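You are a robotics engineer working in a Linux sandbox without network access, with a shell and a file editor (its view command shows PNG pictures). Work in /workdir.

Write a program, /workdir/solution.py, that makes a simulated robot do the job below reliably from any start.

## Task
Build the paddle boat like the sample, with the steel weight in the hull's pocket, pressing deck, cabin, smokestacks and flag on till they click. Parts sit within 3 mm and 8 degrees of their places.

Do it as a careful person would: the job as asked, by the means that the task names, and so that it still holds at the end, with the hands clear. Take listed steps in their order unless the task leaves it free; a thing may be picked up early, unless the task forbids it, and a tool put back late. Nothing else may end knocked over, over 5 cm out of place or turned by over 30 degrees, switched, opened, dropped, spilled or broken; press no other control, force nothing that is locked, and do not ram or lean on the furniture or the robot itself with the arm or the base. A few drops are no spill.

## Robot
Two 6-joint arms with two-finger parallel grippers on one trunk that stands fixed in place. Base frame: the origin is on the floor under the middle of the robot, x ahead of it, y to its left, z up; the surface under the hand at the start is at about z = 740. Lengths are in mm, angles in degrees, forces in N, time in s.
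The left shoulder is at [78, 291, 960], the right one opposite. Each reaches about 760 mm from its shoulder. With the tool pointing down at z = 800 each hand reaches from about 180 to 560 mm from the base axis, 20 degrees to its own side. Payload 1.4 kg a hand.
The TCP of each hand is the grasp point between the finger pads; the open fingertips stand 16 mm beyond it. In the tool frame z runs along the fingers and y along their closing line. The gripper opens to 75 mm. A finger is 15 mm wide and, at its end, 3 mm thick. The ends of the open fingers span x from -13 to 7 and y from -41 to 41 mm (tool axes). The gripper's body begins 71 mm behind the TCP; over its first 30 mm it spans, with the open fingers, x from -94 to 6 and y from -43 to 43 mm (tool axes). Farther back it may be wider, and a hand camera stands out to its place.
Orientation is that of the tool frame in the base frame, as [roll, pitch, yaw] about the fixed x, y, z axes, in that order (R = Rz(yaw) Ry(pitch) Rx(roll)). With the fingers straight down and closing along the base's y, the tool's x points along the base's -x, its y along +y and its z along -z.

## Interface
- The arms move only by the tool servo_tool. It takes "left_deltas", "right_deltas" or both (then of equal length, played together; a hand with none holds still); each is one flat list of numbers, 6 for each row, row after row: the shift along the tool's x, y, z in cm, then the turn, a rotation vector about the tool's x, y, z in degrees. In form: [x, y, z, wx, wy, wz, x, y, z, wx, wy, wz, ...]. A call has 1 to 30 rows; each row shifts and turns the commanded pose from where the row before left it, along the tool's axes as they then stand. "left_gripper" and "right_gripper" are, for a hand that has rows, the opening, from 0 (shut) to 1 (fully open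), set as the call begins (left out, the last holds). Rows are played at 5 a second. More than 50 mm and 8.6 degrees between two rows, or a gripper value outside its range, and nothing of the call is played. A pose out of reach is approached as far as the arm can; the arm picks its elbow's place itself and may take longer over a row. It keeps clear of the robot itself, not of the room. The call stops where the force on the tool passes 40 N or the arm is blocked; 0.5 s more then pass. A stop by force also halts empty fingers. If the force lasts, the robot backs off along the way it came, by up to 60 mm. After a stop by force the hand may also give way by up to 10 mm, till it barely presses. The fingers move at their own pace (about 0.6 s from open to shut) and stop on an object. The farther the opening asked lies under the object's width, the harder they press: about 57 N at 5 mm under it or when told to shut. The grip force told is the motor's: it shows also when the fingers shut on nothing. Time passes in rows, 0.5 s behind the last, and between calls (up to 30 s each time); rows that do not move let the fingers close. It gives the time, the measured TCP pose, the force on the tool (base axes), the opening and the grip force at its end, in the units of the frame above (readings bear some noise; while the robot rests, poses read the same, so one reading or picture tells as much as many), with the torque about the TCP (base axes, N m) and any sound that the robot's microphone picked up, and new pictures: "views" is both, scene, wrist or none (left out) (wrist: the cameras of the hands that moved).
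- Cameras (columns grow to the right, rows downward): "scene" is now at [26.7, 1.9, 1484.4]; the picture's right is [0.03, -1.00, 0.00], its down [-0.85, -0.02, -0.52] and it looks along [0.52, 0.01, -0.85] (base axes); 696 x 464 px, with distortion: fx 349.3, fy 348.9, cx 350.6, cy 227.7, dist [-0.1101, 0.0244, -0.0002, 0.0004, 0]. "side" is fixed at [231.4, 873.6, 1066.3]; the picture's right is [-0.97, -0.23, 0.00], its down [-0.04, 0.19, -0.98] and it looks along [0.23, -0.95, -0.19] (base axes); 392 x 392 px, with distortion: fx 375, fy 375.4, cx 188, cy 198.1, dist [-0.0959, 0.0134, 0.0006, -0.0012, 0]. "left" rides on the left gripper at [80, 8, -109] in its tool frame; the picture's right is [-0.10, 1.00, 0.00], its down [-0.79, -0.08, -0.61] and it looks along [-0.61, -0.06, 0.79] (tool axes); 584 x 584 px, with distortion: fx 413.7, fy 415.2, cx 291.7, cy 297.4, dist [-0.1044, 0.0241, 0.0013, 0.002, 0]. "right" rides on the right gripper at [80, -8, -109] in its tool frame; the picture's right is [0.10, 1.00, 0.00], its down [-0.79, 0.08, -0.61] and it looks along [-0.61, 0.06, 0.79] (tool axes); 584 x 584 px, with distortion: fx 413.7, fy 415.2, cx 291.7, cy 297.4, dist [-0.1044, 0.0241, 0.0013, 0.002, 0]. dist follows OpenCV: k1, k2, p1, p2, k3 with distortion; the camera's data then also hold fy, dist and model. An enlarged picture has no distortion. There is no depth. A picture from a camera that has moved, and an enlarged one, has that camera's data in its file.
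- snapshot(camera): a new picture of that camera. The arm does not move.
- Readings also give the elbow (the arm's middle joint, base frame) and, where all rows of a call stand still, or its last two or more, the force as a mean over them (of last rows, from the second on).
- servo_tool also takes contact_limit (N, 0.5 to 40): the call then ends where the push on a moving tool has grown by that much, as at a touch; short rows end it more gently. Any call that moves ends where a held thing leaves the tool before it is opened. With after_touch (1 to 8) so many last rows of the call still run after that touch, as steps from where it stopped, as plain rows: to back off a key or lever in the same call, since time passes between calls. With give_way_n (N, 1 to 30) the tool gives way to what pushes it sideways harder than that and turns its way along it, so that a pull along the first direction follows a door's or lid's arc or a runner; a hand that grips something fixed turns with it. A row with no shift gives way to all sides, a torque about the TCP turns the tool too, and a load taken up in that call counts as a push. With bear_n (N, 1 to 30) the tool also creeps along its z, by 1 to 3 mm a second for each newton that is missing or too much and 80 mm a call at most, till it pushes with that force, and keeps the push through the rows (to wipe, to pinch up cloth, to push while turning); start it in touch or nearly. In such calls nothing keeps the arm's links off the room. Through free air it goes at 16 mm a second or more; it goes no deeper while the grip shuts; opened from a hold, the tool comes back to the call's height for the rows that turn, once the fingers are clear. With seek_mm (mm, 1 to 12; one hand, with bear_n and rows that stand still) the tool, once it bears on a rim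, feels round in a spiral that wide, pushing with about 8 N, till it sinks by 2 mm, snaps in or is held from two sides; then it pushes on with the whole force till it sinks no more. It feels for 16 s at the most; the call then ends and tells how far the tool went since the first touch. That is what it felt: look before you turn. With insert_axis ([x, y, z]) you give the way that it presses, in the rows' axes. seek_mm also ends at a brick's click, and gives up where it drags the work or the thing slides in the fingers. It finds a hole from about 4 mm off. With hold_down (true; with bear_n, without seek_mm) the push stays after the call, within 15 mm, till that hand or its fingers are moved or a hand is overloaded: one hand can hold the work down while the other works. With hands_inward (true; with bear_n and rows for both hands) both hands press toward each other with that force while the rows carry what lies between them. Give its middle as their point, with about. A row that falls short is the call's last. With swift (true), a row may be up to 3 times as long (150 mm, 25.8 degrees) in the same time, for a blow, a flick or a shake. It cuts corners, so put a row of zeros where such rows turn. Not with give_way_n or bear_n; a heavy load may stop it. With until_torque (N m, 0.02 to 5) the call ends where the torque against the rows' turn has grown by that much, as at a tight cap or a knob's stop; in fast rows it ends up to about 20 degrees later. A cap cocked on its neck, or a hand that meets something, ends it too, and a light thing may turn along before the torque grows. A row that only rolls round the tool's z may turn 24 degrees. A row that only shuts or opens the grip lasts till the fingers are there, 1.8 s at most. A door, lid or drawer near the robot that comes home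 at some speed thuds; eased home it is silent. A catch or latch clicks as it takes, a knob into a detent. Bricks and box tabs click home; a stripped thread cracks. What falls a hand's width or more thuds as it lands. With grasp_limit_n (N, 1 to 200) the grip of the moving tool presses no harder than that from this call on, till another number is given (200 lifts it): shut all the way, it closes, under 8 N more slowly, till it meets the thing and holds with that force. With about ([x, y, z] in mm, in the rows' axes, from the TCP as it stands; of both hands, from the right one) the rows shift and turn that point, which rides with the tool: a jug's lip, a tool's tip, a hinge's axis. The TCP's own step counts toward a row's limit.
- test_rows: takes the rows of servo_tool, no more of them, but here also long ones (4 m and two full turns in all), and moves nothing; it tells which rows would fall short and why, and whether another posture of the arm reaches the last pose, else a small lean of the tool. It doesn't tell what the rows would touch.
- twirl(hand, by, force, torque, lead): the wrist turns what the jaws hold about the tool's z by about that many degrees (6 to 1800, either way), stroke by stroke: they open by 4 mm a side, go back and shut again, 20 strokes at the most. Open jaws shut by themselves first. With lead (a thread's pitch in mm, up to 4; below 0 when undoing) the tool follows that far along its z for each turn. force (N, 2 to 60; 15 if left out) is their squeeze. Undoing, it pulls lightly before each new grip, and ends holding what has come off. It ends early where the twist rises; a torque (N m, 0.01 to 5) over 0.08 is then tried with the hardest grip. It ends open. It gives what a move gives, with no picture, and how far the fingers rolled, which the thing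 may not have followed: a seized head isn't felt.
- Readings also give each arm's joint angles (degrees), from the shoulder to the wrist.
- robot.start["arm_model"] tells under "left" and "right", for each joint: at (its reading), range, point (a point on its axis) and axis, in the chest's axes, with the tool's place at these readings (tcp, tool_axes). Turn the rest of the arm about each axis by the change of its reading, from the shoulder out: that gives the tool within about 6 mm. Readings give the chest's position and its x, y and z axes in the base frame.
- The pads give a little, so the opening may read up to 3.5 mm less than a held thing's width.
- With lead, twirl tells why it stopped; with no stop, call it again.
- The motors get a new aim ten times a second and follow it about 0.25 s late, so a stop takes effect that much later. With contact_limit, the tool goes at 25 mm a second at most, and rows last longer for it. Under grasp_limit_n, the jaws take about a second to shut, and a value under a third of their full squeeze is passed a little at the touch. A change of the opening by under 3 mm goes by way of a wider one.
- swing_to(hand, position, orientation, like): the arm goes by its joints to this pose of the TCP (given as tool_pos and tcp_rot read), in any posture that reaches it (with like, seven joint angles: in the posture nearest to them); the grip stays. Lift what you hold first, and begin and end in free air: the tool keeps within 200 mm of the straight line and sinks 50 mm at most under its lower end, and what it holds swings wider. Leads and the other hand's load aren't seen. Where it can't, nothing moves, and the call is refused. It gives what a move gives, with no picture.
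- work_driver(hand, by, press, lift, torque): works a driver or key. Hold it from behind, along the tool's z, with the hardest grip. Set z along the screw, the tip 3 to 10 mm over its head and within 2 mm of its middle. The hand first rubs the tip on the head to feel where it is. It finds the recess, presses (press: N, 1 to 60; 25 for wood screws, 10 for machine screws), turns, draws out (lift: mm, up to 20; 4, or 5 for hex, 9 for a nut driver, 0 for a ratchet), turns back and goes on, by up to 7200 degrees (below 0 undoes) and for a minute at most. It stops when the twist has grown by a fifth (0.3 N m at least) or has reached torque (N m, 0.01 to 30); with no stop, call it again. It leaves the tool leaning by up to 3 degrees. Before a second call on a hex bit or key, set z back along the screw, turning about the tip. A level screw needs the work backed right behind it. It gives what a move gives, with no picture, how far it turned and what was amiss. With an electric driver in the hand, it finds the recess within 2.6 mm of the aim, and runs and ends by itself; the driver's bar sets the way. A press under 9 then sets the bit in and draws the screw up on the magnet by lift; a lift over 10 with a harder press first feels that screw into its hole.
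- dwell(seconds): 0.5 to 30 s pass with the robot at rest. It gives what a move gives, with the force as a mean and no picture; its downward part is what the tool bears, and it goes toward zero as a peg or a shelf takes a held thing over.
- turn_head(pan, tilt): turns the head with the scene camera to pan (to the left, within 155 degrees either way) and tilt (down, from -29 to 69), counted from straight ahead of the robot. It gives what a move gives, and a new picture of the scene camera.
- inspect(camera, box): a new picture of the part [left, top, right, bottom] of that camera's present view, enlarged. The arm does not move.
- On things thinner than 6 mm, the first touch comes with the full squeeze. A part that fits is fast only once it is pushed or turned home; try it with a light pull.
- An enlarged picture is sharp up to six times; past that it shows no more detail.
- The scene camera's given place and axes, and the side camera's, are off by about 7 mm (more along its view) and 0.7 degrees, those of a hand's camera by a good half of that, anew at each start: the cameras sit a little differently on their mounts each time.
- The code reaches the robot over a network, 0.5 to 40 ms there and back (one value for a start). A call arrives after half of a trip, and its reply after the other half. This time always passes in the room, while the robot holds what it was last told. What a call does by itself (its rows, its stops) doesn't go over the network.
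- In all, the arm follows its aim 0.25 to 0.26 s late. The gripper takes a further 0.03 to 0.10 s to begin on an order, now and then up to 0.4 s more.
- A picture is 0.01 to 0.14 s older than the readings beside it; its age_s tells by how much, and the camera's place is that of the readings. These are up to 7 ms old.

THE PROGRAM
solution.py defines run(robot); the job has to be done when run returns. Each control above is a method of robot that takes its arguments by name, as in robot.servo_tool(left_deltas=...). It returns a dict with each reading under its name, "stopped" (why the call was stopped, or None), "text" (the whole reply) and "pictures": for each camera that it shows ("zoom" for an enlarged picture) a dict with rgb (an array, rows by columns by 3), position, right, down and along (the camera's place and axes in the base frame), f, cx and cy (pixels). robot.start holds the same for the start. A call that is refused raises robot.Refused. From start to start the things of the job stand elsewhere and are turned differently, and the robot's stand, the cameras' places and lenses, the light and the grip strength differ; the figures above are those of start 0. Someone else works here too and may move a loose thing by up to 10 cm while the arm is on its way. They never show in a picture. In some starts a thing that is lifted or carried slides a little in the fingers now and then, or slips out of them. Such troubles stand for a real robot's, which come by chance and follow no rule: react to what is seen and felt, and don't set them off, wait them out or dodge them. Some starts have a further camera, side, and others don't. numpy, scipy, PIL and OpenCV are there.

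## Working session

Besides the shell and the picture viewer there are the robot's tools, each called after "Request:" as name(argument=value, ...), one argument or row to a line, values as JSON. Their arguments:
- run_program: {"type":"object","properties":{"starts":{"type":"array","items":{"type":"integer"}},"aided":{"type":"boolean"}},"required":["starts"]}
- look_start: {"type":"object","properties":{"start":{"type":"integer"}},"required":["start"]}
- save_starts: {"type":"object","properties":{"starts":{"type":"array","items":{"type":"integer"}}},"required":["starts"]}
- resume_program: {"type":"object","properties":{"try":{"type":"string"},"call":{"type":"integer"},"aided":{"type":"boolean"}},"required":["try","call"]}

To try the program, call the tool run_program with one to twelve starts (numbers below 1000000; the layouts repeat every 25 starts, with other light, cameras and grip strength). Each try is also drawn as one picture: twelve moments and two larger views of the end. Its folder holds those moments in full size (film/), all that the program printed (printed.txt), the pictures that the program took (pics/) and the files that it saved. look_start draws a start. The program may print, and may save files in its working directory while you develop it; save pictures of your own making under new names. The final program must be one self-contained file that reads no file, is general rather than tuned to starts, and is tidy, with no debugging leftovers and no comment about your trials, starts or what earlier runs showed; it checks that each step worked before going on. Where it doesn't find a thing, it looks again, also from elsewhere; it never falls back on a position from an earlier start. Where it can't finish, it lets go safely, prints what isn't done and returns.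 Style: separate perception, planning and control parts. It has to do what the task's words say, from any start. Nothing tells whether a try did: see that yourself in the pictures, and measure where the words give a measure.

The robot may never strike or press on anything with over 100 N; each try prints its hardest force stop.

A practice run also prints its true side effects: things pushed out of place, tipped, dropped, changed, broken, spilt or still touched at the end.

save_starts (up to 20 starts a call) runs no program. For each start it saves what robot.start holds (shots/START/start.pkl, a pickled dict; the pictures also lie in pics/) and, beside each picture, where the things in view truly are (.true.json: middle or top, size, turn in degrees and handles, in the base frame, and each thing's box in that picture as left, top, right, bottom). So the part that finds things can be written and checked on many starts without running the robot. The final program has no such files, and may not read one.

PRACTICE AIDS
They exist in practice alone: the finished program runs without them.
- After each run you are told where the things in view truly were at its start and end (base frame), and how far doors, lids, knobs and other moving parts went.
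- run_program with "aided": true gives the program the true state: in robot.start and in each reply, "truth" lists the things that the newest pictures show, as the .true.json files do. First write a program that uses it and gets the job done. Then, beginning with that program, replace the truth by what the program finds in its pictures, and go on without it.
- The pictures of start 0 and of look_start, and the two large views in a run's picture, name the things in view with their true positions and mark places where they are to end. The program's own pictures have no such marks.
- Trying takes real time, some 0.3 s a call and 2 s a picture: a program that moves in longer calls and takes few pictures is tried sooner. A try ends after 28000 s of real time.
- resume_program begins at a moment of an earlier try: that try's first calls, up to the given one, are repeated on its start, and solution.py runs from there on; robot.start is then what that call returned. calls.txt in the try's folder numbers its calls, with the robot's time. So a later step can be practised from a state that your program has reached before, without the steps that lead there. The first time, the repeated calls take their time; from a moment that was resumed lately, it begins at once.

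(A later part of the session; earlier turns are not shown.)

```bash
cd /workdir; ls; wc -l dev/*.py | tail -80; cat solution.py; grep "PLAN\|SETBACK\|LOST\|sunk\|lowered\|RESULT" runs/060_start342/log.txt | head -80
```

```text
all_truth.txt
bench.py
build.py
cal.pkl
dev
dev_solution.py
ed.py
exp_pop.py
exp_pull.py
exp_re.py
final.py
fing.pkl
lg.sh
mont.py
ov.py
pics
runs
shots
solution.py
st1.py
st2.py
st3.py
st4.py
st5.py
st6.py
start0
t1.py
t10.py
t11.py
t12.py
t13.py
t14.py
t15.py
t16.py
t17.py
t18.py
t19.py
t2.py
t20.py
t21.py
t22.py
t23.py
t24.py
t25.py
t26.py
t27.py
t28.py
t29.py
t3.py
t30.py
t31.py
t32.py
t33.py
t34.py
t35.py
t36.py
t37.py
t38.py
t39.py
t4.py
t40.py
t41.py
t42.py
t43.py
t44.py
t45.py
t46.py
t47.py
t48.py
t49.py
t5.py
t50.py
t51.py
t52.py
t53.py
t54.py
t55.py
t56.py
t57.py
t58.py
t59.py
t6.py
t7.py
t8.py
t9.py
tv.py
v
   256 dev/arm.py
    61 dev/devlog.py
    52 dev/explore.py
   290 dev/eyes.py
   254 dev/fit.py
    80 dev/geom.py
   169 dev/kin.py
    21 dev/kin0.py
   269 dev/models.py
   502 dev/plan.py
    85 dev/pm.py
   181 dev/scene.py
   264 dev/see.py
   175 dev/shapes.py
   449 dev/task.py
    59 dev/tools0.py
    18 dev/truth.py
  3185 total
import sys;sys.path.insert(0,'/workdir/dev')
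import task
from task import *
RESUME=None
if RESUME:
    init=Builder.__init__
    def resumed(b,robot):
        init(b,robot);resume(b,'/workdir/runs/'+RESUME)
    Builder.__init__=resumed
ONLY=None
if ONLY:
    def build(b):
        if b.scene is None: b.prepare()
        for kind,seat in b.scene.open_steps()[:ONLY]: b.mount(kind,seat)
        b.park_all()
    Builder.build=build
# v3
 27    51 PLAN steel weight left 7.79 final True w 40 64.00 64.00 [ -43.2 -128.7    5.5] tilt [44.9 45. ]
 36    72 SETBACK Setback('stopped in row 11 (left hand): the held thing left the tool; the commanded pose is now the measured one') 
 36    72 LOST [-30.5 -63.2  62.1   1. ]
 46    80 PLAN steel weight left 8.26 final True w 40 64.00 64.00 [ -45.5 -125.2    5.5] tilt [44.9 45. ]
 70   121 sunk 0.80 [-1 -1] [-3.8  2.8  0.6  0.9 -0.6  0.3] [-2.5  1.3  0.9]
 72   123 lowered [-0.4  2.7  0.5  0.7 -0.2  0.1] [-6.4  4.1  1.3]
 77   132 RESULT steel weight [ 0.1 -0.1  0. ] 0.47 clicked False
 77   132 PLAN paddle wheel axle left 5.09 final True w 6 30.00 30.00 [-259.8  -72.2   18.1] tilt [45.7 45. ]
 94   158 sunk 0.80 [0. 0.] [-0.  -1.3 21.8 -0.1  0.4 -0.2] [-2.   0.8  1. ]
 96   161 lowered [-0.9  0.3 -0.4  0.2 -0.2  0. ] [-1.3 -0.2  2. ]
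100   164 RESULT paddle wheel axle [-0.5  0.4 -0.6] 0.05 clicked False
100   164 PLAN deck left 4.90 final True w 44 68.00 68.00 [-230.2   70.3   11.7] tilt [44.8 45. ]
128   197 sunk 0.80 [0. 0.] [ 0.4  0.1  1.2  0.1 -0.   0. ] [-7.2  4.8  0.2]
129   199 lowered [-0.4 -0.3 -0.6 -0.1  0.1 -0. ] [-1.7  1.   3.1]
134   204 PLAN life ring right 5.96 final True w 28 52.00 38.00 [205.  -84.4   5. ] tilt [49.9 50. ]
158   242 sunk 0.80 [0. 0.] [-2.2  3.4 15.9 -2.2 -2.8  0.9] [-2.2 -1.5  1.3]
160   245 lowered [-6.7  8.8 17.4  1.6  0.9  0.2] [5.4 3.7 1.6]
168   253 lowered [-6.   8.4 16.5 -1.  -1.7  0.7] [-12.   -8.5   3.8]
176   261 lowered [-4.8  7.2 15.7 -4.7 -3.5 -0. ] [-4.2 -2.5  5.1]
191   275 sunk 0.80 [0. 0.] [-3.   2.4 16.6 -1.8 -0.7  0.2] [-7.4 -4.3  1. ]
197   281 sunk 0.80 [0. 0.] [-1.2  2.1 19.3 -1.2 -1.7  0.8] [-5.7 -4.4  1.1]
200   286 sunk 1.30 [0. 0.] [-3.5  3.6 17.3 -1.7 -1.8  1.1] [-4.2 -1.7  0.2]
207   293 sunk 0.80 [ 0.  -0.2] [-0.4  1.4 18.8 -1.2 -1.   0.1] [0.2 0.8 2. ]
210   298 sunk 1.30 [ 0.  -0.2] [-3.2  2.7 18.1 -1.4 -0.9  0.5] [-6.5 -4.5  1.1]
217   305 sunk 0.80 [ 0.2 -0.6] [ 0.8 -1.1 16.9 -2.2 -0.9 -0.5] [-11.2  -7.    1.5]
220   310 sunk 1.30 [ 0.2 -0.6] [-2.2 -0.3 16.6 -2.6 -0.9 -0.1] [-5.4 -3.3  0.3]
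223   316 sunk None [ 0.2 -0.6] [-7.3  1.3 16.3 -2.6 -0.7  0.2] [-2.  -2.3  1.9]
265   354 sunk 0.80 [ 0.2 -0.2] [-0.  -0.3 17.2 -1.7 -1.8  0.4] [-5.1 -2.7  1.7]
268   359 sunk 1.30 [ 0.2 -0.2] [-3.   0.3 16.2 -2.2 -1.8  0.8] [-6.1 -3.7  0.7]
302   390 sunk 0.80 [ 0.6 -0.2] [-0.1  0.4 19.7 -1.4 -1.5  0.4] [-3.4 -2.6  0.6]
305   395 sunk 1.30 [ 0.6 -0.2] [-3.4  1.5 17.9 -1.9 -1.6  0.7] [-3.7 -1.6  0.3]
306   396 SETBACK Setback('the life ring does not go in') 
314   408 PLAN life ring left 3.68 final True w 28 52.00 44.00 [-34.6 -91.7   4.9] tilt [39.5 40. ]
331   438 sunk 0.80 [0. 0.] [-0.1  0.2 16.3  0.3  0.1 -0. ] [-0.1  0.8  1.9]
334   443 sunk 1.30 [0. 0.] [-0.3 -0.5  9.3  0.   0.2 -0.1] [-2.4  2.2 -0.5]
336   445 lowered [ 1.3  2.7  0.   0.8 -0.2 -0.2] [ 6.5 -2.4  4. ]
341   450 lowered [ 0.2  0.4  0.1  0.6  0.  -0.3] [-5.2  2.6  0.6]
345   454 RESULT life ring [ 0.2  0.5 -0.2] 0.05 clicked False
345   454 PLAN cabin left 0.61 final False w 40 64.00 64.00 [-156.5 -147.1   12. ] tilt [17.2  5. ]
361   486 PLAN cabin left 4.92 final True w 56 75.00 75.00 [-189.4  -95.1   15.4] tilt [44.8 45. ]
378   516 sunk 0.80 [0. 0.] [-0.6 -0.9 12.1  0.3  0.2 -0.1] [-8.4  5.4  0.3]
381   521 sunk 1.30 [0. 0.] [-0.4  0.3  4.4  0.1  0.1 -0.1] [-4.5  2.3  0.2]
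382   522 lowered [ 0.6 -1.1  0.2 -0.6  0.1 -0.1] [ 5.1 -3.6  2.6]
386   527 PLAN smokestack right 4.08 final True w 19 43.00 43.00 [126.2  -8.5  13.4] tilt [50. 50.]
472   617 sunk 0.80 [0. 0.] [-0.3  0.9  7.8 -2.9 -1.3 -0.4] [-8.  -4.1  0.7]
475   622 sunk 1.30 [0. 0.] [-1.7  2.5  3.4 -3.2 -1.5 -0.4] [7.  3.4 0.4]
476   624 lowered [ 1.5 -3.   0.8  0.3  0.1  0.1] [7.7 4.7 0. ]
480   629 PLAN smokestack right 4.06 final True w 19 43.00 43.00 [322.5 -99.4  13.5] tilt [45. 45.]
564   715 sunk 0.80 [0. 0.] [-0.2 -0.9  8.4 -2.9 -1.2  0.7] [-8.5 -4.5  0.8]
567   721 sunk 1.30 [0. 0.] [-1.   0.6  0.7 -3.5 -1.5  0.7] [1.3 0.5 1.5]
568   723 lowered [ 3.9 -8.7 -7.9 -1.2 -0.6 -0.2] [9.9 3.8 0.7]
575   736 SETBACK Setback('stopped in row 2 (right hand): the arm was blocked; the commanded pose is now the measured one') 
585   753 PLAN smokestack right 4.48 final True w 19 43.00 43.00 [ 79.7 -65.7  12.9] tilt [45.1 45. ]
599   776 sunk 0.80 [0. 0.] [-0.  -0.1  8.6 -0.3 -0.3  0. ] [1.7 0.  0.8]
602   781 sunk 1.30 [0. 0.] [-0.5  0.1  2.  -0.5 -0.4  0. ] [-5.2 -1.6 -0.2]
603   783 lowered [ 1.  -0.7 -0.3  0.1  0.1 -0. ] [7.9 3.3 0. ]
607   787 PLAN flag right 1.26 final False w 16 40.00 40.00 [316.8 -39.1  23.4] tilt [5.1 5. ]
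625   822 PLAN flag right 6.71 final True w 16 40.00 40.00 [226.9 -94.   23.5] tilt [54.6 55. ]
640   846 sunk 0.80 [0. 0.] [-0.2 -0.4  6.6  0.  -0.3  0.2] [-0.3 -0.9  3.3]
643   852 sunk 1.30 [0. 0.] [-0.3 -0.3  1.6 -0.1 -0.4  0.3] [1.5 0.4 2.1]
644   854 lowered [ 1.4 -0.1 -0.8  0.  -0.4 -0.2] [ 3.9 -0.1  1.7]
649   858 RESULT flag [-1.6  0.4  0.5] 2.32 clicked True
```

```bash
cd /workdir; cat build.py; python build.py; wc -l final.py; cp final.py /tmp/final_v4.py; cp final.py solution.py; sed -n 1,330p final.py
```

```text
import re
ORDER=[("Geometry",["geom"]),("The arms' kinematics",["kin"]),("Models of the things",["shapes","models"]),("Perception",["fit","scene","see","eyes"]),("Planning",["plan"]),("Control",["arm"]),("The job",["task"])]
HEAD=open('dev/head.txt').read()
out=[HEAD.rstrip()]
for title,mods in ORDER:
    first=True
    for m in mods:
        L=[];dedent=False
        for l in open(f'dev/{m}.py').read().split('\n'):
            if re.match(r'(import |from \S+ import )',l): continue
            if l.endswith('# dev'):
                dedent=l.split('#')[0].rstrip().endswith(':');continue
            if dedent: l=l[4:];dedent=False
            L.append(l)
        t='\n'.join(L).strip('\n')
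        out.append((f'# ---- {title} '.ljust(120,'-')+'\n\n' if first else '')+t);first=False
open('final.py','w').write('\n\n\n'.join(out)+'\n')
2856 final.py
"""Builds the paddle boat.

The head camera finds the hull and the loose parts by fitting shape models to its picture. The hands' cameras then tell
where the soft arms truly are. Each part is grasped, lined up over its fit by sight, lowered, pressed till it clicks if
it is one that does, and checked once it has been let go. Lengths are in mm, angles in degrees and forces in N.
"""
import re
from contextlib import suppress
from copy import copy
from dataclasses import dataclass
from functools import cached_property, lru_cache
from itertools import product

import cv2
import numpy as np
from scipy.spatial import ConvexHull


# ---- Geometry --------------------------------------------------------------------------------------------------------

def rotvec(v):
    """Rotation matrix of a rotation vector in radians."""
    return cv2.Rodrigues(np.asarray(v, float))[0]


def logrot(R):
    """Rotation vector (radians) of a rotation matrix."""
    w = np.array([R[2, 1] - R[1, 2], R[0, 2] - R[2, 0], R[1, 0] - R[0, 1]]) / 2
    s, c = np.linalg.norm(w), (np.trace(R) - 1) / 2
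    if s > 1e-6:
        return w * np.arctan2(s, c) / s
    return w if c > 0 else cv2.Rodrigues(np.ascontiguousarray(R))[0].ravel()


def frame(R=None, p=(0, 0, 0)):
    M = np.eye(4)
    if R is not None:
        M[:3, :3] = R
    M[:3, 3] = p
    return M


def shift(x=0.0, y=0.0, z=0.0):
    return frame(None, (x, y, z))


def turn(axis, degrees):
    """Frame turned about its x (0), y (1) or z (2) axis."""
    c, s = np.cos(np.radians(degrees)), np.sin(np.radians(degrees))
    i, j = (axis + 1) % 3, (axis + 2) % 3
    M = np.eye(4)
    M[i, i], M[i, j], M[j, i], M[j, j] = c, -s, s, c
    return M


def inverse(M):
    return frame(M[:3, :3].T, -M[:3, :3].T @ M[:3, 3])


def apply(M, points):
    return np.asarray(points, float) @ M[:3, :3].T + M[:3, 3]


def unit(v):
    v = np.asarray(v, float)
    return v / np.maximum(np.linalg.norm(v, axis=-1, keepdims=True), 1e-12)


def twist(v):
    """Frame of a step (x, y, z in mm, then a rotation vector in degrees)."""
    return frame(rotvec(np.radians(v[3:])), v[:3])


def untwist(M):
    return np.r_[M[:3, 3], np.degrees(logrot(M[:3, :3]))]


def gap(A, B):
    """Distance (mm) and angle (degrees) between two frames."""
    v = untwist(inverse(A) @ B)
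    return np.linalg.norm(v[:3]), np.linalg.norm(v[3:])


def offset(A, B, point=(0, 0, 0)):
    """The shift of a point that rides with a frame from A to B, and the turn; in the outer axes."""
    return np.r_[apply(B, point) - apply(A, point), np.degrees(logrot(B[:3, :3] @ A[:3, :3].T))]


def blend(A, B, t):
    """Frame on the straight way from A to B."""
    return frame(A[:3, :3] @ rotvec(t * logrot(A[:3, :3].T @ B[:3, :3])), A[:3, 3] + t * (B[:3, 3] - A[:3, 3]))


def box_gap(points, low, high):
    beyond = np.maximum(np.asarray(low) - points, points - np.asarray(high))
    return np.linalg.norm(np.maximum(beyond, 0), axis=-1) + np.minimum(beyond.max(-1), 0)


# ---- The arms' kinematics --------------------------------------------------------------------------------------------

HANDS = ("left", "right")
SIDE = {"left": -1.0, "right": 1.0}
JOINT_LOW = np.array([-148.0, -88.0, 24.0, -88.0, 2.0, -118.0])
JOINT_HIGH = np.array([173.0, 118.0, 175.0, 88.0, 178.0, 118.0])
UPPER_ARM, FOREARM, FOREARM_BEND = 264.0, np.hypot(245.0, 60.0), np.degrees(np.arctan2(60.0, 245.0))
WRIST_LINK, TOOL_LENGTH, TOOL_CRANK = 74.0, 166.3, 44.0
TOOL_DOWN = np.diag([-1.0, 1.0, -1.0, 1.0])


def arm_root(hand):
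    return np.array([60.0, -300.0 * SIDE[hand], 960.0])


def arm_links(hand, q):
    """Frames behind each of the six joints, then the tool's frame."""
    s = SIDE[hand]
    steps = (frame(None, arm_root(hand)) @ turn(2, s * q[0]),
             shift(20.0) @ turn(1, q[1]),
             shift(z=UPPER_ARM) @ turn(1, q[2] - 90),
             shift(245.0, 0, 60.0) @ turn(1, q[3] - 90),
             shift(z=-WRIST_LINK) @ turn(0, -s * (q[4] - 90)),
             turn(2, -s * q[5]),
             shift(-TOOL_CRANK, 0, -TOOL_LENGTH) @ TOOL_DOWN)
    links, M = [], np.eye(4)
    for step in steps:
        M = M @ step
        links.append(M)
    return links


def forward(hand, q):
    return arm_links(hand, q)[-1]


def solve_arm(hand, tools):
    """Joint angles for one tool frame or a stack of them; NaN where the arm is too short."""
    tools = np.asarray(tools)
    s = SIDE[hand]
    x, z, p = tools[..., :3, 0], tools[..., :3, 2], tools[..., :3, 3]
    w = p - TOOL_CRANK * x - TOOL_LENGTH * z - arm_root(hand)
    azimuth = np.arctan2(w[..., 1], w[..., 0])
    out = np.stack([np.cos(azimuth), np.sin(azimuth), 0 * azimuth], -1)
    across = np.stack([-np.sin(azimuth), np.cos(azimuth), 0 * azimuth], -1)
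    lean = np.arctan2((z * out).sum(-1), -z[..., 2])
    swing = np.arcsin(np.clip((z * across).sum(-1), -1, 1))
    ahead = out * np.cos(lean)[..., None] + np.sin(lean)[..., None] * np.array([0, 0, 1.0])
    roll = np.arctan2((x * np.cross(z, ahead)).sum(-1), -(x * ahead).sum(-1))
    r = np.hypot(w[..., 0], w[..., 1]) - 20.0 - WRIST_LINK * np.sin(lean)
    h = w[..., 2] + WRIST_LINK * np.cos(lean)
    with np.errstate(invalid="ignore"):
        bend = np.arccos((r * r + h * h - UPPER_ARM ** 2 - FOREARM ** 2) / (2 * UPPER_ARM * FOREARM))
    shoulder = np.degrees(np.arctan2(r, h) - np.arctan2(FOREARM * np.sin(bend), UPPER_ARM + FOREARM * np.cos(bend)))
    elbow = np.degrees(bend) + FOREARM_BEND
    return np.stack([s * np.degrees(azimuth), shoulder, elbow, 180 - np.degrees(lean) - shoulder - elbow,
                     90 - s * np.degrees(swing), -s * np.degrees(roll)], -1)


def joint_margin(q):
    """Degrees left to the nearest joint limit; very negative out of reach."""
    return np.nan_to_num(np.minimum(q - JOINT_LOW, JOINT_HIGH - q), nan=-999.0).min(-1)


def joint_axes(hand, links):
    s = SIDE[hand]
    axes = [s * links[0][:3, 2], links[1][:3, 1], links[2][:3, 1], links[3][:3, 1], -s * links[4][:3, 0], -s * links[5][:3, 2]]
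    return np.array(axes), np.array([link[:3, 3] for link in links[:6]])


def jacobian(hand, q, point):
    """Shift (mm) of a point in the tool's frame, and turn (degrees), for a degree at each joint; in the base's axes."""
    links = arm_links(hand, q)
    axes, origins = joint_axes(hand, links)
    return np.vstack([np.radians(np.cross(axes, apply(links[-1], point) - origins)).T, axes.T])


STIFFNESS = np.radians([80.0, 80.0, 80.0, 10.0, 10.0, 10.0])    # N m for each degree between command and joint
DEAD_BAND = np.array([0.25, 0.8, 0.65, 0.48, 0.42, 0.43])       # degrees of command that friction swallows
BACKLASH = np.array([0.155, 0.04, 0.015, 0.03, 0.07, 0.07])
FLEX = np.array([0.0, 0.045, 0.03, 0.25, 0.7, 0.0])             # degrees of unread sag for each N m
MASSES = ((1, 1.3, (0, 0, 132)), (2, 1.0, (125, 0, 45)), (3, 0.45, (30, 0, -55)), (4, 0.4, (0, 0, 0)), (5, 0.7, (0, 0, -70)))
# Balls that cover the arm down to the gripper's body: link, middle, radius.
ARM_BALLS = ([(1, (0, 0, z), 55) for z in (0, 70, 140, 200, 264)]
             + [(2, (x, 0, 60 * x / 245), 48) for x in (60, 120, 185, 245)]
             + [(3, (20, 0, -74), 42), (3, (95, 0, -74), 34), (5, (0, 0, -45), 42)])


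def sag(hand, q):
    links = arm_links(hand, q)
    axes, origins = joint_axes(hand, links)
    load = np.zeros(6)
    for link, mass, middle in MASSES:
        lever = apply(links[link], middle) - origins[:link + 1]
        load[:link + 1] += 9.81e-3 * mass * (lever[:, 0] * axes[:link + 1, 1] - lever[:, 1] * axes[:link + 1, 0])
    return FLEX * load


def push_offset(hand, q, point, force):
    """How far the joints' commands must lie beyond the joints for a point of the tool to push with a force."""
    return np.degrees(jacobian(hand, q, point)[:3].T @ force) / 1000.0 / STIFFNESS


def arm_balls(hand, q):
    links = arm_links(hand, q)
    return np.array([apply(links[link], middle) for link, middle, _ in ARM_BALLS]), np.array([b[2] for b in ARM_BALLS], float)


MODEL_SPREAD = np.array([0.4, 0.4, 0.4, 3, 3, 3, 12, 12, 10, 0.5, 0.5, 0.8, 0.6, 0.6, 0.8, 0.15, 0.15, 0.15])


class ArmModel:
    """Where the hand and its camera truly are for given readings, learnt from the camera's sightings of the boats.

    The unknowns are the joints' offsets, the error in the shoulder's place and that in the camera's mount."""

    def __init__(self, hand, base, mount):
        self.hand, self.base, self.rated_mount = hand, base, mount
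        self.errors = np.r_[np.zeros(10), -1.0, np.zeros(7)]
        self.covariance = np.diag(MODEL_SPREAD ** 2)

    def doubted(self):
        """The same model, but far less sure of itself."""
        model = copy(self)
        model.covariance = self.covariance + np.diag(np.r_[0.3 * MODEL_SPREAD[:12], np.zeros(6)] ** 2)
        return model

    def footing(self, errors=None):
        errors = self.errors if errors is None else errors
        root = shift(*arm_root(self.hand))
        return self.base @ root @ twist(errors[6:12]) @ inverse(root)

    @property
    def mount(self):
        return self.rated_mount @ twist(self.errors[12:])

    def tool(self, q):
        return self.footing() @ forward(self.hand, q + self.errors[:6] + sag(self.hand, q))

    def eye(self, q):
        return (self.tool(q) @ self.mount)[:3, 3]

    def rough_joints(self, tools):
        return solve_arm(self.hand, inverse(self.footing()) @ tools) - self.errors[:6]

    def joints(self, tool):
        q = self.rough_joints(tool)
        return q - sag(self.hand, q)

    def expect(self, q):
        """The camera's pose, its covariance, and how it changes with each unknown."""
        bent = q + sag(self.hand, q)

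        def camera(errors):
            return self.footing(errors) @ forward(self.hand, bent + errors[:6]) @ self.rated_mount @ twist(errors[12:])

        M = camera(self.errors)
        J = np.array([untwist(inverse(M) @ camera(self.errors + step)) for step in 0.01 * np.eye(18)]).T / 0.01
        return M, J @ self.covariance @ J.T + np.diag([0.6, 0.6, 0.6, 0.15, 0.15, 0.15]) ** 2, J

    def learn(self, q, seen, covariance):
        """Takes in a camera pose that was fitted with the expected one as its prior."""
        M, expected, J = self.expect(q)
        gain = self.covariance @ J.T @ np.linalg.inv(expected)
        self.errors = self.errors + gain @ untwist(inverse(M) @ seen)
        self.covariance = self.covariance - gain @ (expected - covariance) @ gain.T
        self.covariance += np.diag(np.r_[[0.02] * 6, [0.15] * 3, [0.02] * 3, [0.0] * 6] ** 2)


# ---- Models of the things --------------------------------------------------------------------------------------------

COLOURS = ("blue", "yellow", "red", "orange", "green", "black", "navy", "white", "steel", "wood", "grey")
BLUE, YELLOW, RED, ORANGE, GREEN, BLACK, NAVY, WHITE, STEEL, WOOD, GREY = range(len(COLOURS))


class Shape:
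    """A thing as convex solids, which hide what lies behind them, and as points on its edges."""

    def __init__(self, spacing=2.0):
        self.spacing = spacing
        self.solids, self._edges = [], []

    def solid(self, corners, colour):
        corners = np.asarray(corners, float)
        hull = ConvexHull(corners)
        planes = hull.equations[np.unique(hull.equations.round(4), axis=0, return_index=True)[1]]
        corners = corners[hull.vertices]
        centre = (corners.min(0) + corners.max(0)) / 2
        self.solids.append((planes, corners, colour, centre, np.linalg.norm(corners - centre, axis=1).max()))

    def edge(self, a, b, normal_a, normal_b, colour, mark=False, count=None):
        """An edge between two faces; a mark is one that shows even where they lie flush."""
        a, b = np.asarray(a, float), np.asarray(b, float)
        length = np.linalg.norm(b - a)
        count = count or max(1, round(length / self.spacing))
        for t in (np.arange(count) + 0.5) / count:
            self._edges.append(np.r_[a + t * (b - a), (b - a) / length, unit(normal_a), unit(normal_b),
                                     colour, mark, length / count])

    def rim(self, outline, z, colour, up=1.0, outward=1.0):
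        """The edges of a level, counter-clockwise outline between a level face and upright walls."""
        for a, b in zip(outline, np.roll(outline, -1, 0)):
            self.edge([*a, z], [*b, z], [0, 0, up], outward * np.array([b[1] - a[1], a[0] - b[0], 0]), colour)

    def corners(self, outline, low, high, colour):
        for a, b, c in zip(np.roll(outline, 1, 0), outline, np.roll(outline, -1, 0)):
            self.edge([*b, low], [*b, high], [b[1] - a[1], a[0] - b[0], 0], [c[1] - b[1], b[0] - c[0], 0], colour)

    def slab(self, outline, low, high, colour):
        self.solid([[*p, z] for p in outline for z in (low, high)], colour)

    def prism(self, outline, low, high, colour, rooted=False):
        """An upright convex prism; a rooted one grows out of a face below it."""
        self.slab(outline, low, high, colour)
        self.rim(outline, high, colour)
        self.rim(outline, low, colour, up=1.0 if rooted else -1.0)
        self.corners(outline, low, high, colour)

    def lathe(self, profile, colour, place=np.eye(4), rooted=False, hollow=False, sides=24):
        """A round body from its convex (radius, height) profile, bottom to top, or round the section of a ring."""
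        profile = np.asarray(profile, float)
        R = place[:3, :3]
        angles = np.arange(sides + 1) * 2 * np.pi / sides
        swell = 2 / (1 + np.cos(np.pi / sides))

        def at(p, a, k=1.0):
            return apply(place, [k * p[0] * np.cos(a), k * p[0] * np.sin(a), p[1]])

        def facing(n, a):
            return R @ [n[0] * np.cos(a), n[0] * np.sin(a), n[1]]

        steps = np.diff(np.vstack([profile, profile[:1]]) if hollow else profile, axis=0)
```

```bash
cd /workdir; cat dev/task.py
```

```text
from eyes import *
from plan import *
from contextlib import suppress
from functools import partial

TRIES = 9
HEMMED_IN = 200.0       # how near to the hull a part must lie for the growing boat to get in the hand's way
RUB_FORCES = (0.8, 1.3)
PRESS_FORCES = (3.0, 5.0, 7.0, 9.0, 12.0, 15.0, 19.0, 19.0)


class Builder:
    """Does the job, step by step."""

    def __init__(self, robot):
        self.rig = Rig(robot)
        self.eyes = Eyes(self.rig)
        self.arms = []

    @property
    def scene(self):
        return self.eyes.scene

    @property
    def clicked(self):
        """Whether one more part has clicked on than the boat has so far."""
        return self.rig.clicks > self.scene.clicks()

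    def park(self, arm):
        if np.abs(arm.q - PARKED).max() > 3.0:
            self.travel(arm, PARKED)
        if arm.adrift:
            arm.anchor()

    def park_all(self):
        for arm in self.arms:
            self.park(arm)

    def travel(self, arm, goal, opening=None):
        """Takes an arm to joint angles by a free way, with the other arm parked; the narrower the way, the slower."""
        for other in self.arms:
            if other is not arm and goal is not PARKED:
                self.park(other)
        legs, margin = Space(self.scene, self.arms).route(arm, goal, max(arm.opening, opening or 0.0), arm.held)
        log("route", len(legs), margin)  # dev
        arm.follow(legs, margin if arm.held is None else 0.8 * margin, opening)
        arm.bias = np.eye(4)

    def prepare(self):
        for arm in self.rig.arms.values():
            arm.follow([[PARKED]], opening=75.0)
            arm.anchor()
        self.eyes.survey()
        for hand, arm in self.rig.arms.items():
            start = self.rig.robot.start
            arm.model = ArmModel(hand, self.scene.base, inverse(read_pose(start, hand)) @ reported_pose(start["pictures"][hand]))
        for arm in self.rig.arms.values():
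            self.arms.append(arm)
            if not self.calibrate(arm):
                self.park(arm)
                self.arms.remove(arm)

    def calibrate(self, arm):
        """Shows the hull to the hand's camera from several sides; tells whether the arm can be used."""
        seen, tried = 0, []
        while seen < 3 and len(tried) < 6:
            views = viewpoints(Space(self.scene, self.arms), arm, np.array([0, 0, 14.0]), 200.0 if seen else 250.0, 15.0 if seen else 30.0)
            if not views:
                break
            q = max((view[0] for view in views[:12]), key=lambda q: min((np.linalg.norm(q - other) for other in tried), default=0))
            tried.append(q)
            self.travel(arm, q)
            seen += self.eyes.sight_boats(arm, first=not seen)
        log("calibrated", arm.hand, seen, arm.model.errors)  # dev
        return seen >= 2

    def locate(self, kind, seat, failed):
        """The nearest loose part of a kind, if there is one; where none is known, the head and then the hands look."""
        def known():
            return min((part for part in self.scene.loose if part.kind is kind), key=lambda part: gap(part.pose, seat)[0], default=None)

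        for spacing in (115.0, 95.0):
            if not known():
                self.park_all()
                self.eyes.survey()
            for spot in [apply(transfer.pick.rest, kind.shape.centre) for transfer in failed[-1:]] + [HULL.centre]:
                if not known():
                    self.look_at(spot, kind)
            spots, unseen = list(table_points(spacing)), self.eyes.unseen
            while spots and not known():
                spot = spots.pop(int(np.argmax([(np.linalg.norm(unseen - spot, axis=1) < 90).sum() for spot in spots])))
                unseen = unseen[np.linalg.norm(unseen - spot, axis=1) > 90]
                self.look_at(spot, kind)
        return known()

    def look_at(self, spot, kind, lost=None):
        """Looks for a part around a spot with the hand that has the steepest view of it."""
        space = Space(self.scene, self.arms)
        views = [(ray[2], arm, q) for arm in self.arms for q, ray in viewpoints(space, arm, spot, 230.0, 40.0)[:2]]
        for _, arm, q in sorted(views, key=lambda view: view[0]):
            with suppress(Setback):
                self.travel(arm, q, 75.0)
                return self.eyes.search(arm, kind, lost)

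    def peer(self, arm, part):
        """Takes a hand to where its camera sees as much as it can of a part that is hidden from some sides."""
        views = viewpoints(Space(self.scene, self.arms), arm, part.middle, 180.0, 15.0)
        if views:
            self.travel(arm, min((q for q, _ in views), key=lambda q: round(4 * self.scene.hidden(part, arm.model.eye(q)))))

    def confirm(self, arm, part, spread=None):
        """Makes sure that a loose part lies about where it is thought to."""
        if not self.eyes.sight(arm, part, spread):
            self.eyes.search(arm, part.kind, lost=part)
            raise Setback(f"the {part.kind.name} is not where it was")

    def grasp(self, transfer):
        """Goes to a part and shuts the fingers on it."""
        part, arm, grip = transfer.part, transfer.arm, transfer.grip
        planned = part.pose
        twin = inverse(planned) @ transfer.pick.pose

        def tool(back=0.0):
            return part.pose @ twin @ grip.pose @ shift(z=-back)

        arm.bias = np.eye(4)
        if self.scene.hidden(part, arm.model.eye(arm.joints(tool(STANDOFF)))) > HIDDEN / 2:
            self.peer(arm, part)
            self.confirm(arm, part)
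        self.travel(arm, arm.joints(tool(STANDOFF)), transfer.pick.opening)
        for back in (STANDOFF - 12.0, 0.0):
            self.confirm(arm, part)
            if gap(planned, part.pose)[0] > 10.0 or gap(planned, part.pose)[1] > 14.0:
                raise Setback(f"the {part.kind.name} lies otherwise than planned")
            arm.line(tool(back), pace=9.0, tolerance=None if back else 1.3)
        arm.grip(0.0)
        log("gripped", arm.opening, grip.width)  # dev
        if not -4.5 < arm.opening - grip.width < 0.3:
            arm.grip(transfer.pick.opening)
            arm.line(tool(STANDOFF), pace=8.0)
            self.eyes.search(arm, part.kind, lost=part)
            raise Setback(f"the grip on the {part.kind.name} failed")
        self.scene.loose.remove(part)
        slid = np.clip((inverse(arm.tool) @ tool())[:3, 3], -3.0, 3.0) * [1, 0, 1]
        arm.held, arm.width = Part(part.kind, shift(*slid) @ inverse(grip.pose)), grip.width

    def check_held(self, arm, seat):
        """Looks at the held part; returns how far it is from its seat."""
        if not (arm.holding and self.eyes.sight_held(arm, seat)):
            raise Setback(f"the {arm.held.kind.name} does not show in the hand")
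        return -arm.miss(seat @ inverse(arm.held.pose), arm.held.pose[:3, 3])

    def carry(self, arm, seat, height):
        """Lifts the held part and brings it over a seat."""
        arm.line(shift(z=14.0) @ arm.tool, pace=6.0)
        arm.bias = np.eye(4)
        self.travel(arm, arm.joints(shift(z=height) @ seat @ inverse(arm.held.pose)))

    def line_up(self, arm, seat):
        """Brings the held part a little over its fit, so that sinking will take it in; returns how far over."""
        part, kind = arm.held, arm.held.kind
        pitch, yaw = max(0.3, 0.6 * np.radians(kind.shape.high[0])), 0.0 if kind.axis == 2 else np.radians(kind.shape.radius)
        weights = np.array([1, 1, 0.2 * kind.play, 0.3, pitch, yaw])

        def left():
            return arm.aim(shift(z=kind.lead) @ seat @ inverse(part.pose), part.pose[:3, 3], kind.hover)

        for _ in range(6):
            if max(np.linalg.norm(left()[0] * weights), abs(left()[0][2]), 1.8 * np.linalg.norm(left()[0][3:5])) > 3.5:
                slope = arm.jacobian(part.pose[:3, 3])[:3, 1]
                arm.line(shift(*(kind.hover * slope / slope[2] + [0, 0, kind.lead])) @ seat @ inverse(part.pose), pace=6.0)
            arm.settle(left, weights, 0.8 * kind.play)
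            height = self.check_held(arm, seat)[2] - kind.lead
            log("lined", height, left()[0])  # dev
            if best_nudge(*left(), weights, kind.play) is None:
                break
        return max(height, 0.0)

    def feel_rim(self, arm, seat):
        """Rests the held weight on its pocket's rim. In a steep view, that tells its distance from the camera."""
        part = arm.held
        rim = shift(*np.copysign(4.0, arm.tool[:2, 2])) @ seat
        arm.sink(self.line_up(arm, rim) + 7.0, part.pose[:3, 3])
        rise = np.clip(part.kind.lead - self.check_held(arm, rim)[2], -4.5, 4.5)
        steep = ramp(unit(arm.eye - seat[:3, 3])[2], 0.35, 0.6)
        part.felt = along_sight(arm.tool @ part.pose, arm.eye, rise) * [steep, steep, 1] @ arm.tool[:3, :3]
        part.pose = shift(*part.felt) @ part.pose
        log("felt", rise, self.check_held(arm, seat), arm.force)  # dev

    def corner_in(self, arm, seat):
        """Starts the weight in its pocket, which has no chamfer: one corner first, which is then slid into the pocket's."""
        kind = arm.held.kind
        self.feel_rim(arm, seat)
        for x, y, cocked in (corner_starts(Space(self.scene, self.arms), arm, seat) * 6)[:6]:
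            arm.line(shift(z=7.0) @ arm.tool, pace=4.0)
            arm.sink(self.line_up(arm, cocked) + 5.0, arm.held.pose[:3, 3])
            point = arm.held.pose[:3, 3]
            arm.shove([(0, 3.0 * y, 0), (3.0 * x, 0, 0)] * 2, point)
            arm.push([x, y, -1.5], point, seat @ inverse(arm.held.pose), pace=1.0)
            off = self.check_held(arm, seat)
            log("sunk", 0.8, np.array([x, y]), off, arm.force)  # dev
            if off[2] < kind.lead - kind.bite:
                return seat
        arm.line(shift(z=7.0) @ arm.tool, pace=4.0)
        raise Setback(f"the {kind.name} does not go in")

    def engage(self, arm, seat):
        """Gets the held part started in its fit; returns the seat as it was felt."""
        kind = arm.held.kind
        aim = Aim(seat[:3, 3] - arm.eye, kind.play)
        for _ in range(6):
            spot = aim.best()
            arm.sink(self.line_up(arm, shift(*spot - aim.drift) @ seat) + 4.0, arm.held.pose[:3, 3])
            for force in RUB_FORCES + (None,):
                if self.clicked:
                    return shift(*spot) @ seat
                off = self.check_held(arm, seat)
                log("sunk", force, spot, off, arm.force)  # dev
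                if kind.lead - off[2] > max(kind.bite, 0.6 * np.linalg.norm(off[:2]) - 0.9):
                    return shift(*spot) @ seat
                aim.missed(off[:2])
                if force == RUB_FORCES[0]:
                    aim.landed(off[:2] - spot)
                if force is None or np.linalg.norm(off[:2] - spot) > 3.0:
                    break
                arm.sink(1.5, arm.held.pose[:3, 3])
                arm.rub(force, arm.held.pose[:3, 3])
            arm.line(shift(z=6.0) @ arm.tool, pace=4.0)
        raise Setback(f"the {kind.name} does not go in")

    def lower(self, arm, seat):
        """Lowers the held part to the middle of a loose fit."""
        point = arm.held.pose[:3, 3]
        arm.line(shift(z=-1.5) @ seat @ inverse(arm.held.pose), pace=2.5)
        for _ in range(3):
            off = self.check_held(arm, seat)
            log("lowered", off, arm.force)  # dev
            if arm.held.kind is not WEIGHT and np.linalg.norm(off[:2]) > 1.7:
                arm.line(shift(z=3.0) @ arm.tool, pace=2.5)
                arm.settle(lambda: arm.aim(seat @ inverse(arm.held.pose), point, 2.0), (1, 1, 0.2, 0.3, 0.3, 0.3), 0.8, 5)
            elif off[2] < 1.2:
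                return
            arm.sink(4.0, point)
        if arm.held.kind is WEIGHT and off[2] > 2.0:
            raise Setback("the steel weight does not go down")

    def press(self, arm, seat):
        """Lowers the held part into a tight fit and presses harder and harder, till it has clicked.

        After a pop it may be on already, so it is only pressed lightly: more could loosen the part under it."""
        goal, point = seat @ inverse(arm.held.pose), arm.held.pose[:3, 3]
        arm.line(shift(z=-1.5) @ goal, pace=2.5)
        log("lowered", arm.miss(goal, point), arm.force)  # dev
        for force in PRESS_FORCES:
            if self.clicked or self.rig.popped and force > 9.0:
                break
            if force > 7.0 and not self.rig.popped:
                arm.rub(2.0, point)
            if not self.clicked:
                arm.push([0, 0, -force], point, goal)
                log("pushed", force, arm.miss(goal, point), arm.force)  # dev
        arm.push([0, 0, -1.0], point, goal)

    def release(self, arm, stop, seated=False):
        """Lets go and backs off; returns the part, which then counts as loose."""
        pose = arm.tool @ arm.held.pose @ inverse(stop.pose) @ stop.rest
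        part = Part(arm.held.kind, pose if seated else laid(pose, stop.rest))
        arm.held = None
        self.scene.loose.append(part)
        arm.grip(stop.opening)
        arm.line(arm.tool @ shift(z=-STANDOFF), pace=8.0)
        return part

    def look_over(self, arm, part, spread=None):
        """Looks how a part lies that was just let go."""
        if self.scene.hidden(part, arm.eye) > 0.75 * HIDDEN or not self.eyes.sight(arm, part, spread):
            self.peer(arm, part)
            self.confirm(arm, part, spread)

    def put_down(self, arm, stop, wary=False):
        """Lays the held part on the board. If wary, it first looks whether the spot is still free."""
        self.carry(arm, stop.pose, 2 * HOVER)
        if wary and self.eyes.spot_taken(arm, stop.rest):
            self.park(arm)
            self.eyes.survey()
            raise Setback(f"something lies where the {arm.held.kind.name} was to be set down")
        arm.line(shift(z=HOVER) @ stop.pose @ inverse(arm.held.pose))
        self.eyes.sight_held(arm, stop.pose)
        arm.line(shift(z=-1.5) @ stop.pose @ inverse(arm.held.pose), pace=4.0)
        self.look_over(arm, self.release(arm, stop))

    def check_seated(self, arm, part, seat):
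        """Makes sure that a part is home. A click leaves no doubt of that, except of the way the flag points."""
        kind = part.kind
        if self.clicked and kind is not FLAG:
            return
        self.look_over(arm, part, SET_DOWN)
        if kind is WEIGHT:
            part.pose = shift(*along_sight(part.pose, arm.eye, np.clip(seat[2, 3] - part.pose[2, 3], -3.0, 3.0))) @ part.pose
        aside, above, angle = seat_error(kind, part.pose, seat)
        log("RESULT", kind.name, part.pose[:3, 3] - seat[:3, 3], angle, "clicked", self.clicked)  # dev
        if kind.clicks and not (self.clicked or self.rig.popped and started(part, seat)):
            raise Setback(f"the {kind.name} has not clicked on")
        if angle > 7.0 if kind.clicks else np.hypot(aside, above) > 2.3 or angle > 4.0:
            raise Setback(f"the {kind.name} does not sit right")

    def sent_home(self, arm, felt):
        """Takes the held part down its fit; tells whether it went in, and did not stay on top."""
        kind = arm.held.kind
        if kind.clicks:
            self.press(arm, felt)
        else:
            self.lower(arm, felt)
        self.eyes.sight_held(arm, felt)
        return self.clicked or (arm.tool @ arm.held.pose - felt)[2, 3] < max(kind.lead - 1.5 * kind.bite, 3.0)

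    def insert(self, arm, seat):
        """Brings the held part to its seat and into its fit."""
        kind = arm.held.kind
        self.carry(arm, seat, HOVER + kind.lead)
        for _ in range(3):
            self.check_held(arm, seat)
            if self.sent_home(arm, self.corner_in(arm, seat) if kind is WEIGHT else self.engage(arm, seat)):
                return
            arm.line(shift(z=8.0) @ arm.tool, pace=4.0)
        raise Setback(f"the {kind.name} stays on top of its fit")

    def fit_in(self, transfer):
        """Takes the part that was just grasped to its seat, and enters it in the boat if it is then home."""
        arm, kind, seat = transfer.arm, transfer.part.kind, transfer.drop.pose
        in_fit = self.clicked or started(transfer.part, seat)
        if not (in_fit and self.sent_home(arm, nearest_twin(kind, arm.tool @ arm.held.pose, seat))):
            self.insert(arm, seat)
        part = self.release(arm, transfer.drop, seated=True)
        self.check_seated(arm, part, seat)
        self.scene.loose.remove(part)
        self.scene.set_built(self.scene.built + [Part(kind, seat)])

    def recover(self, transfer):
        """After a setback: sets down what the hand still holds, and takes the hand clear."""
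        arm = transfer.arm
        if arm.holding and self.clicked:
            self.release(arm, transfer.drop, seated=True)
        elif arm.holding:
            self.put_down(arm, Planner(self.scene, self.arms, arm.held).set_aside(transfer))
        elif arm.held is not None:
            log("LOST", arm.tool @ arm.held.pose[:, 3])  # dev
            arm.held = None
            arm.line(shift(z=30.0) @ arm.tool)
        elif Space(self.scene, self.arms).room(arm, arm.q, arm.tool, arm.opening) < 8.0:
            arm.line(arm.tool @ shift(z=-STANDOFF / 2))
        if arm.adrift:
            self.park(arm)

    def plan_mounting(self, kind, seat, failed):
        """The next transfer toward a seat. Where there is none, the part is looked at more closely, and less room must do."""
        for least_room in (LEAST_ROOM, NEED_ROOM):
            part = self.locate(kind, seat, failed)
            if part is None:
                print(f"The {kind.name} is nowhere to be seen.")
                return None
            transfer = Planner(self.scene, self.arms, part, failed, least_room).transfer(seat)
            if transfer is not None:
                return transfer
            self.look_at(part.middle, kind, lost=part)
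        raise Setback(f"no grip reaches the {kind.name}")

    def plan_clearing(self, failed):
        """The next transfer of a part that lies where the growing boat would hem it in."""
        near = [part for part in self.scene.loose if np.linalg.norm(part.middle[:2]) < HEMMED_IN]
        return next(filter(None, (Planner(self.scene, self.arms, part, failed).clearance() for part in near)), None)

    def work(self, plan):
        """Carries out transfers, each planned with those that failed in mind; tells whether one has seated its part."""
        failed, pending = [], None
        for _ in range(TRIES):
            try:
                if pending is not None:
                    self.recover(pending)
                    pending = None
                checkpoint(self)  # dev
                transfer = pending = plan(failed)
                if transfer is None:
                    return False
                log("PLAN", transfer.part.kind.name, transfer.arm.hand, transfer.cost, "final", transfer.final, "w", transfer.grip.width, transfer.pick.opening, transfer.drop.opening, transfer.part.middle, "tilt", np.degrees(np.arccos([-(s.pose @ transfer.grip.pose)[2, 2] for s in (transfer.pick, transfer.drop)])))  # dev
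                self.grasp(transfer)
                if transfer.final:
                    self.fit_in(transfer)
                    return True
                self.put_down(transfer.arm, transfer.drop, wary=True)
                pending = None
            except (Setback, ValueError) as setback:
                log("SETBACK", repr(setback), "" if isinstance(setback, Setback) else __import__("traceback").format_exc())  # dev
                print(f"Setback: {setback}.")
                failed += [pending] if pending is not None else []
        if pending is not None:
            self.recover(pending)
        return False

    def mount(self, kind, seat):
        """Gets a part of a kind into its seat."""
        if kind in (WEIGHT, CABIN):
            self.work(self.plan_clearing)
        if not self.work(partial(self.plan_mounting, kind, seat)):
            raise Setback(f"the {kind.name} could not be fitted")

    def secure(self):
        """A pop does not tell which part came loose, so they are pressed on anew, the last one first, till it is made good."""
        for part in [part for part in reversed(self.scene.built) if part.kind.clicks] * 2:
            if self.rig.clicks < self.scene.clicks():
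                self.mount(part.kind, self.scene.loosen(part))
        if self.rig.clicks < self.scene.clicks():
            print("There was a pop, but no part clicks when it is pressed again.")
        self.rig.clicks, self.rig.popped = self.scene.clicks(), False

    def build(self):
        if self.scene is None:  # dev
            self.prepare()
        for _ in range(3):
            for kind, seat in self.scene.open_steps():
                self.mount(kind, seat)
                self.secure()
            self.park_all()
            self.eyes.review()
            if not self.scene.open_steps():
                return

    def withdraw(self):
        """Lets go of what a hand still holds, as low as it can, and takes the hands clear."""
        for arm in self.arms:
            with suppress(Setback):
                if arm.holding:
                    arm.feel_down()
                    arm.grip(arm.width + 12.0)
                    arm.line(arm.tool @ shift(z=-STANDOFF), pace=8.0)
                arm.held = None
                self.park(arm)


def run(robot):
    builder = Builder(robot)
    try:
        builder.build()
    except Exception as trouble:
        log("STOPPED", __import__("traceback").format_exc())  # dev
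        print(f"Stopped: {trouble}.")
        builder.withdraw()
    steps = BUILD_ORDER if builder.scene is None else builder.scene.open_steps()
    print("Not done: " + ", ".join(kind.name for kind, _ in steps) + "." if steps else "The boat is built.")
```

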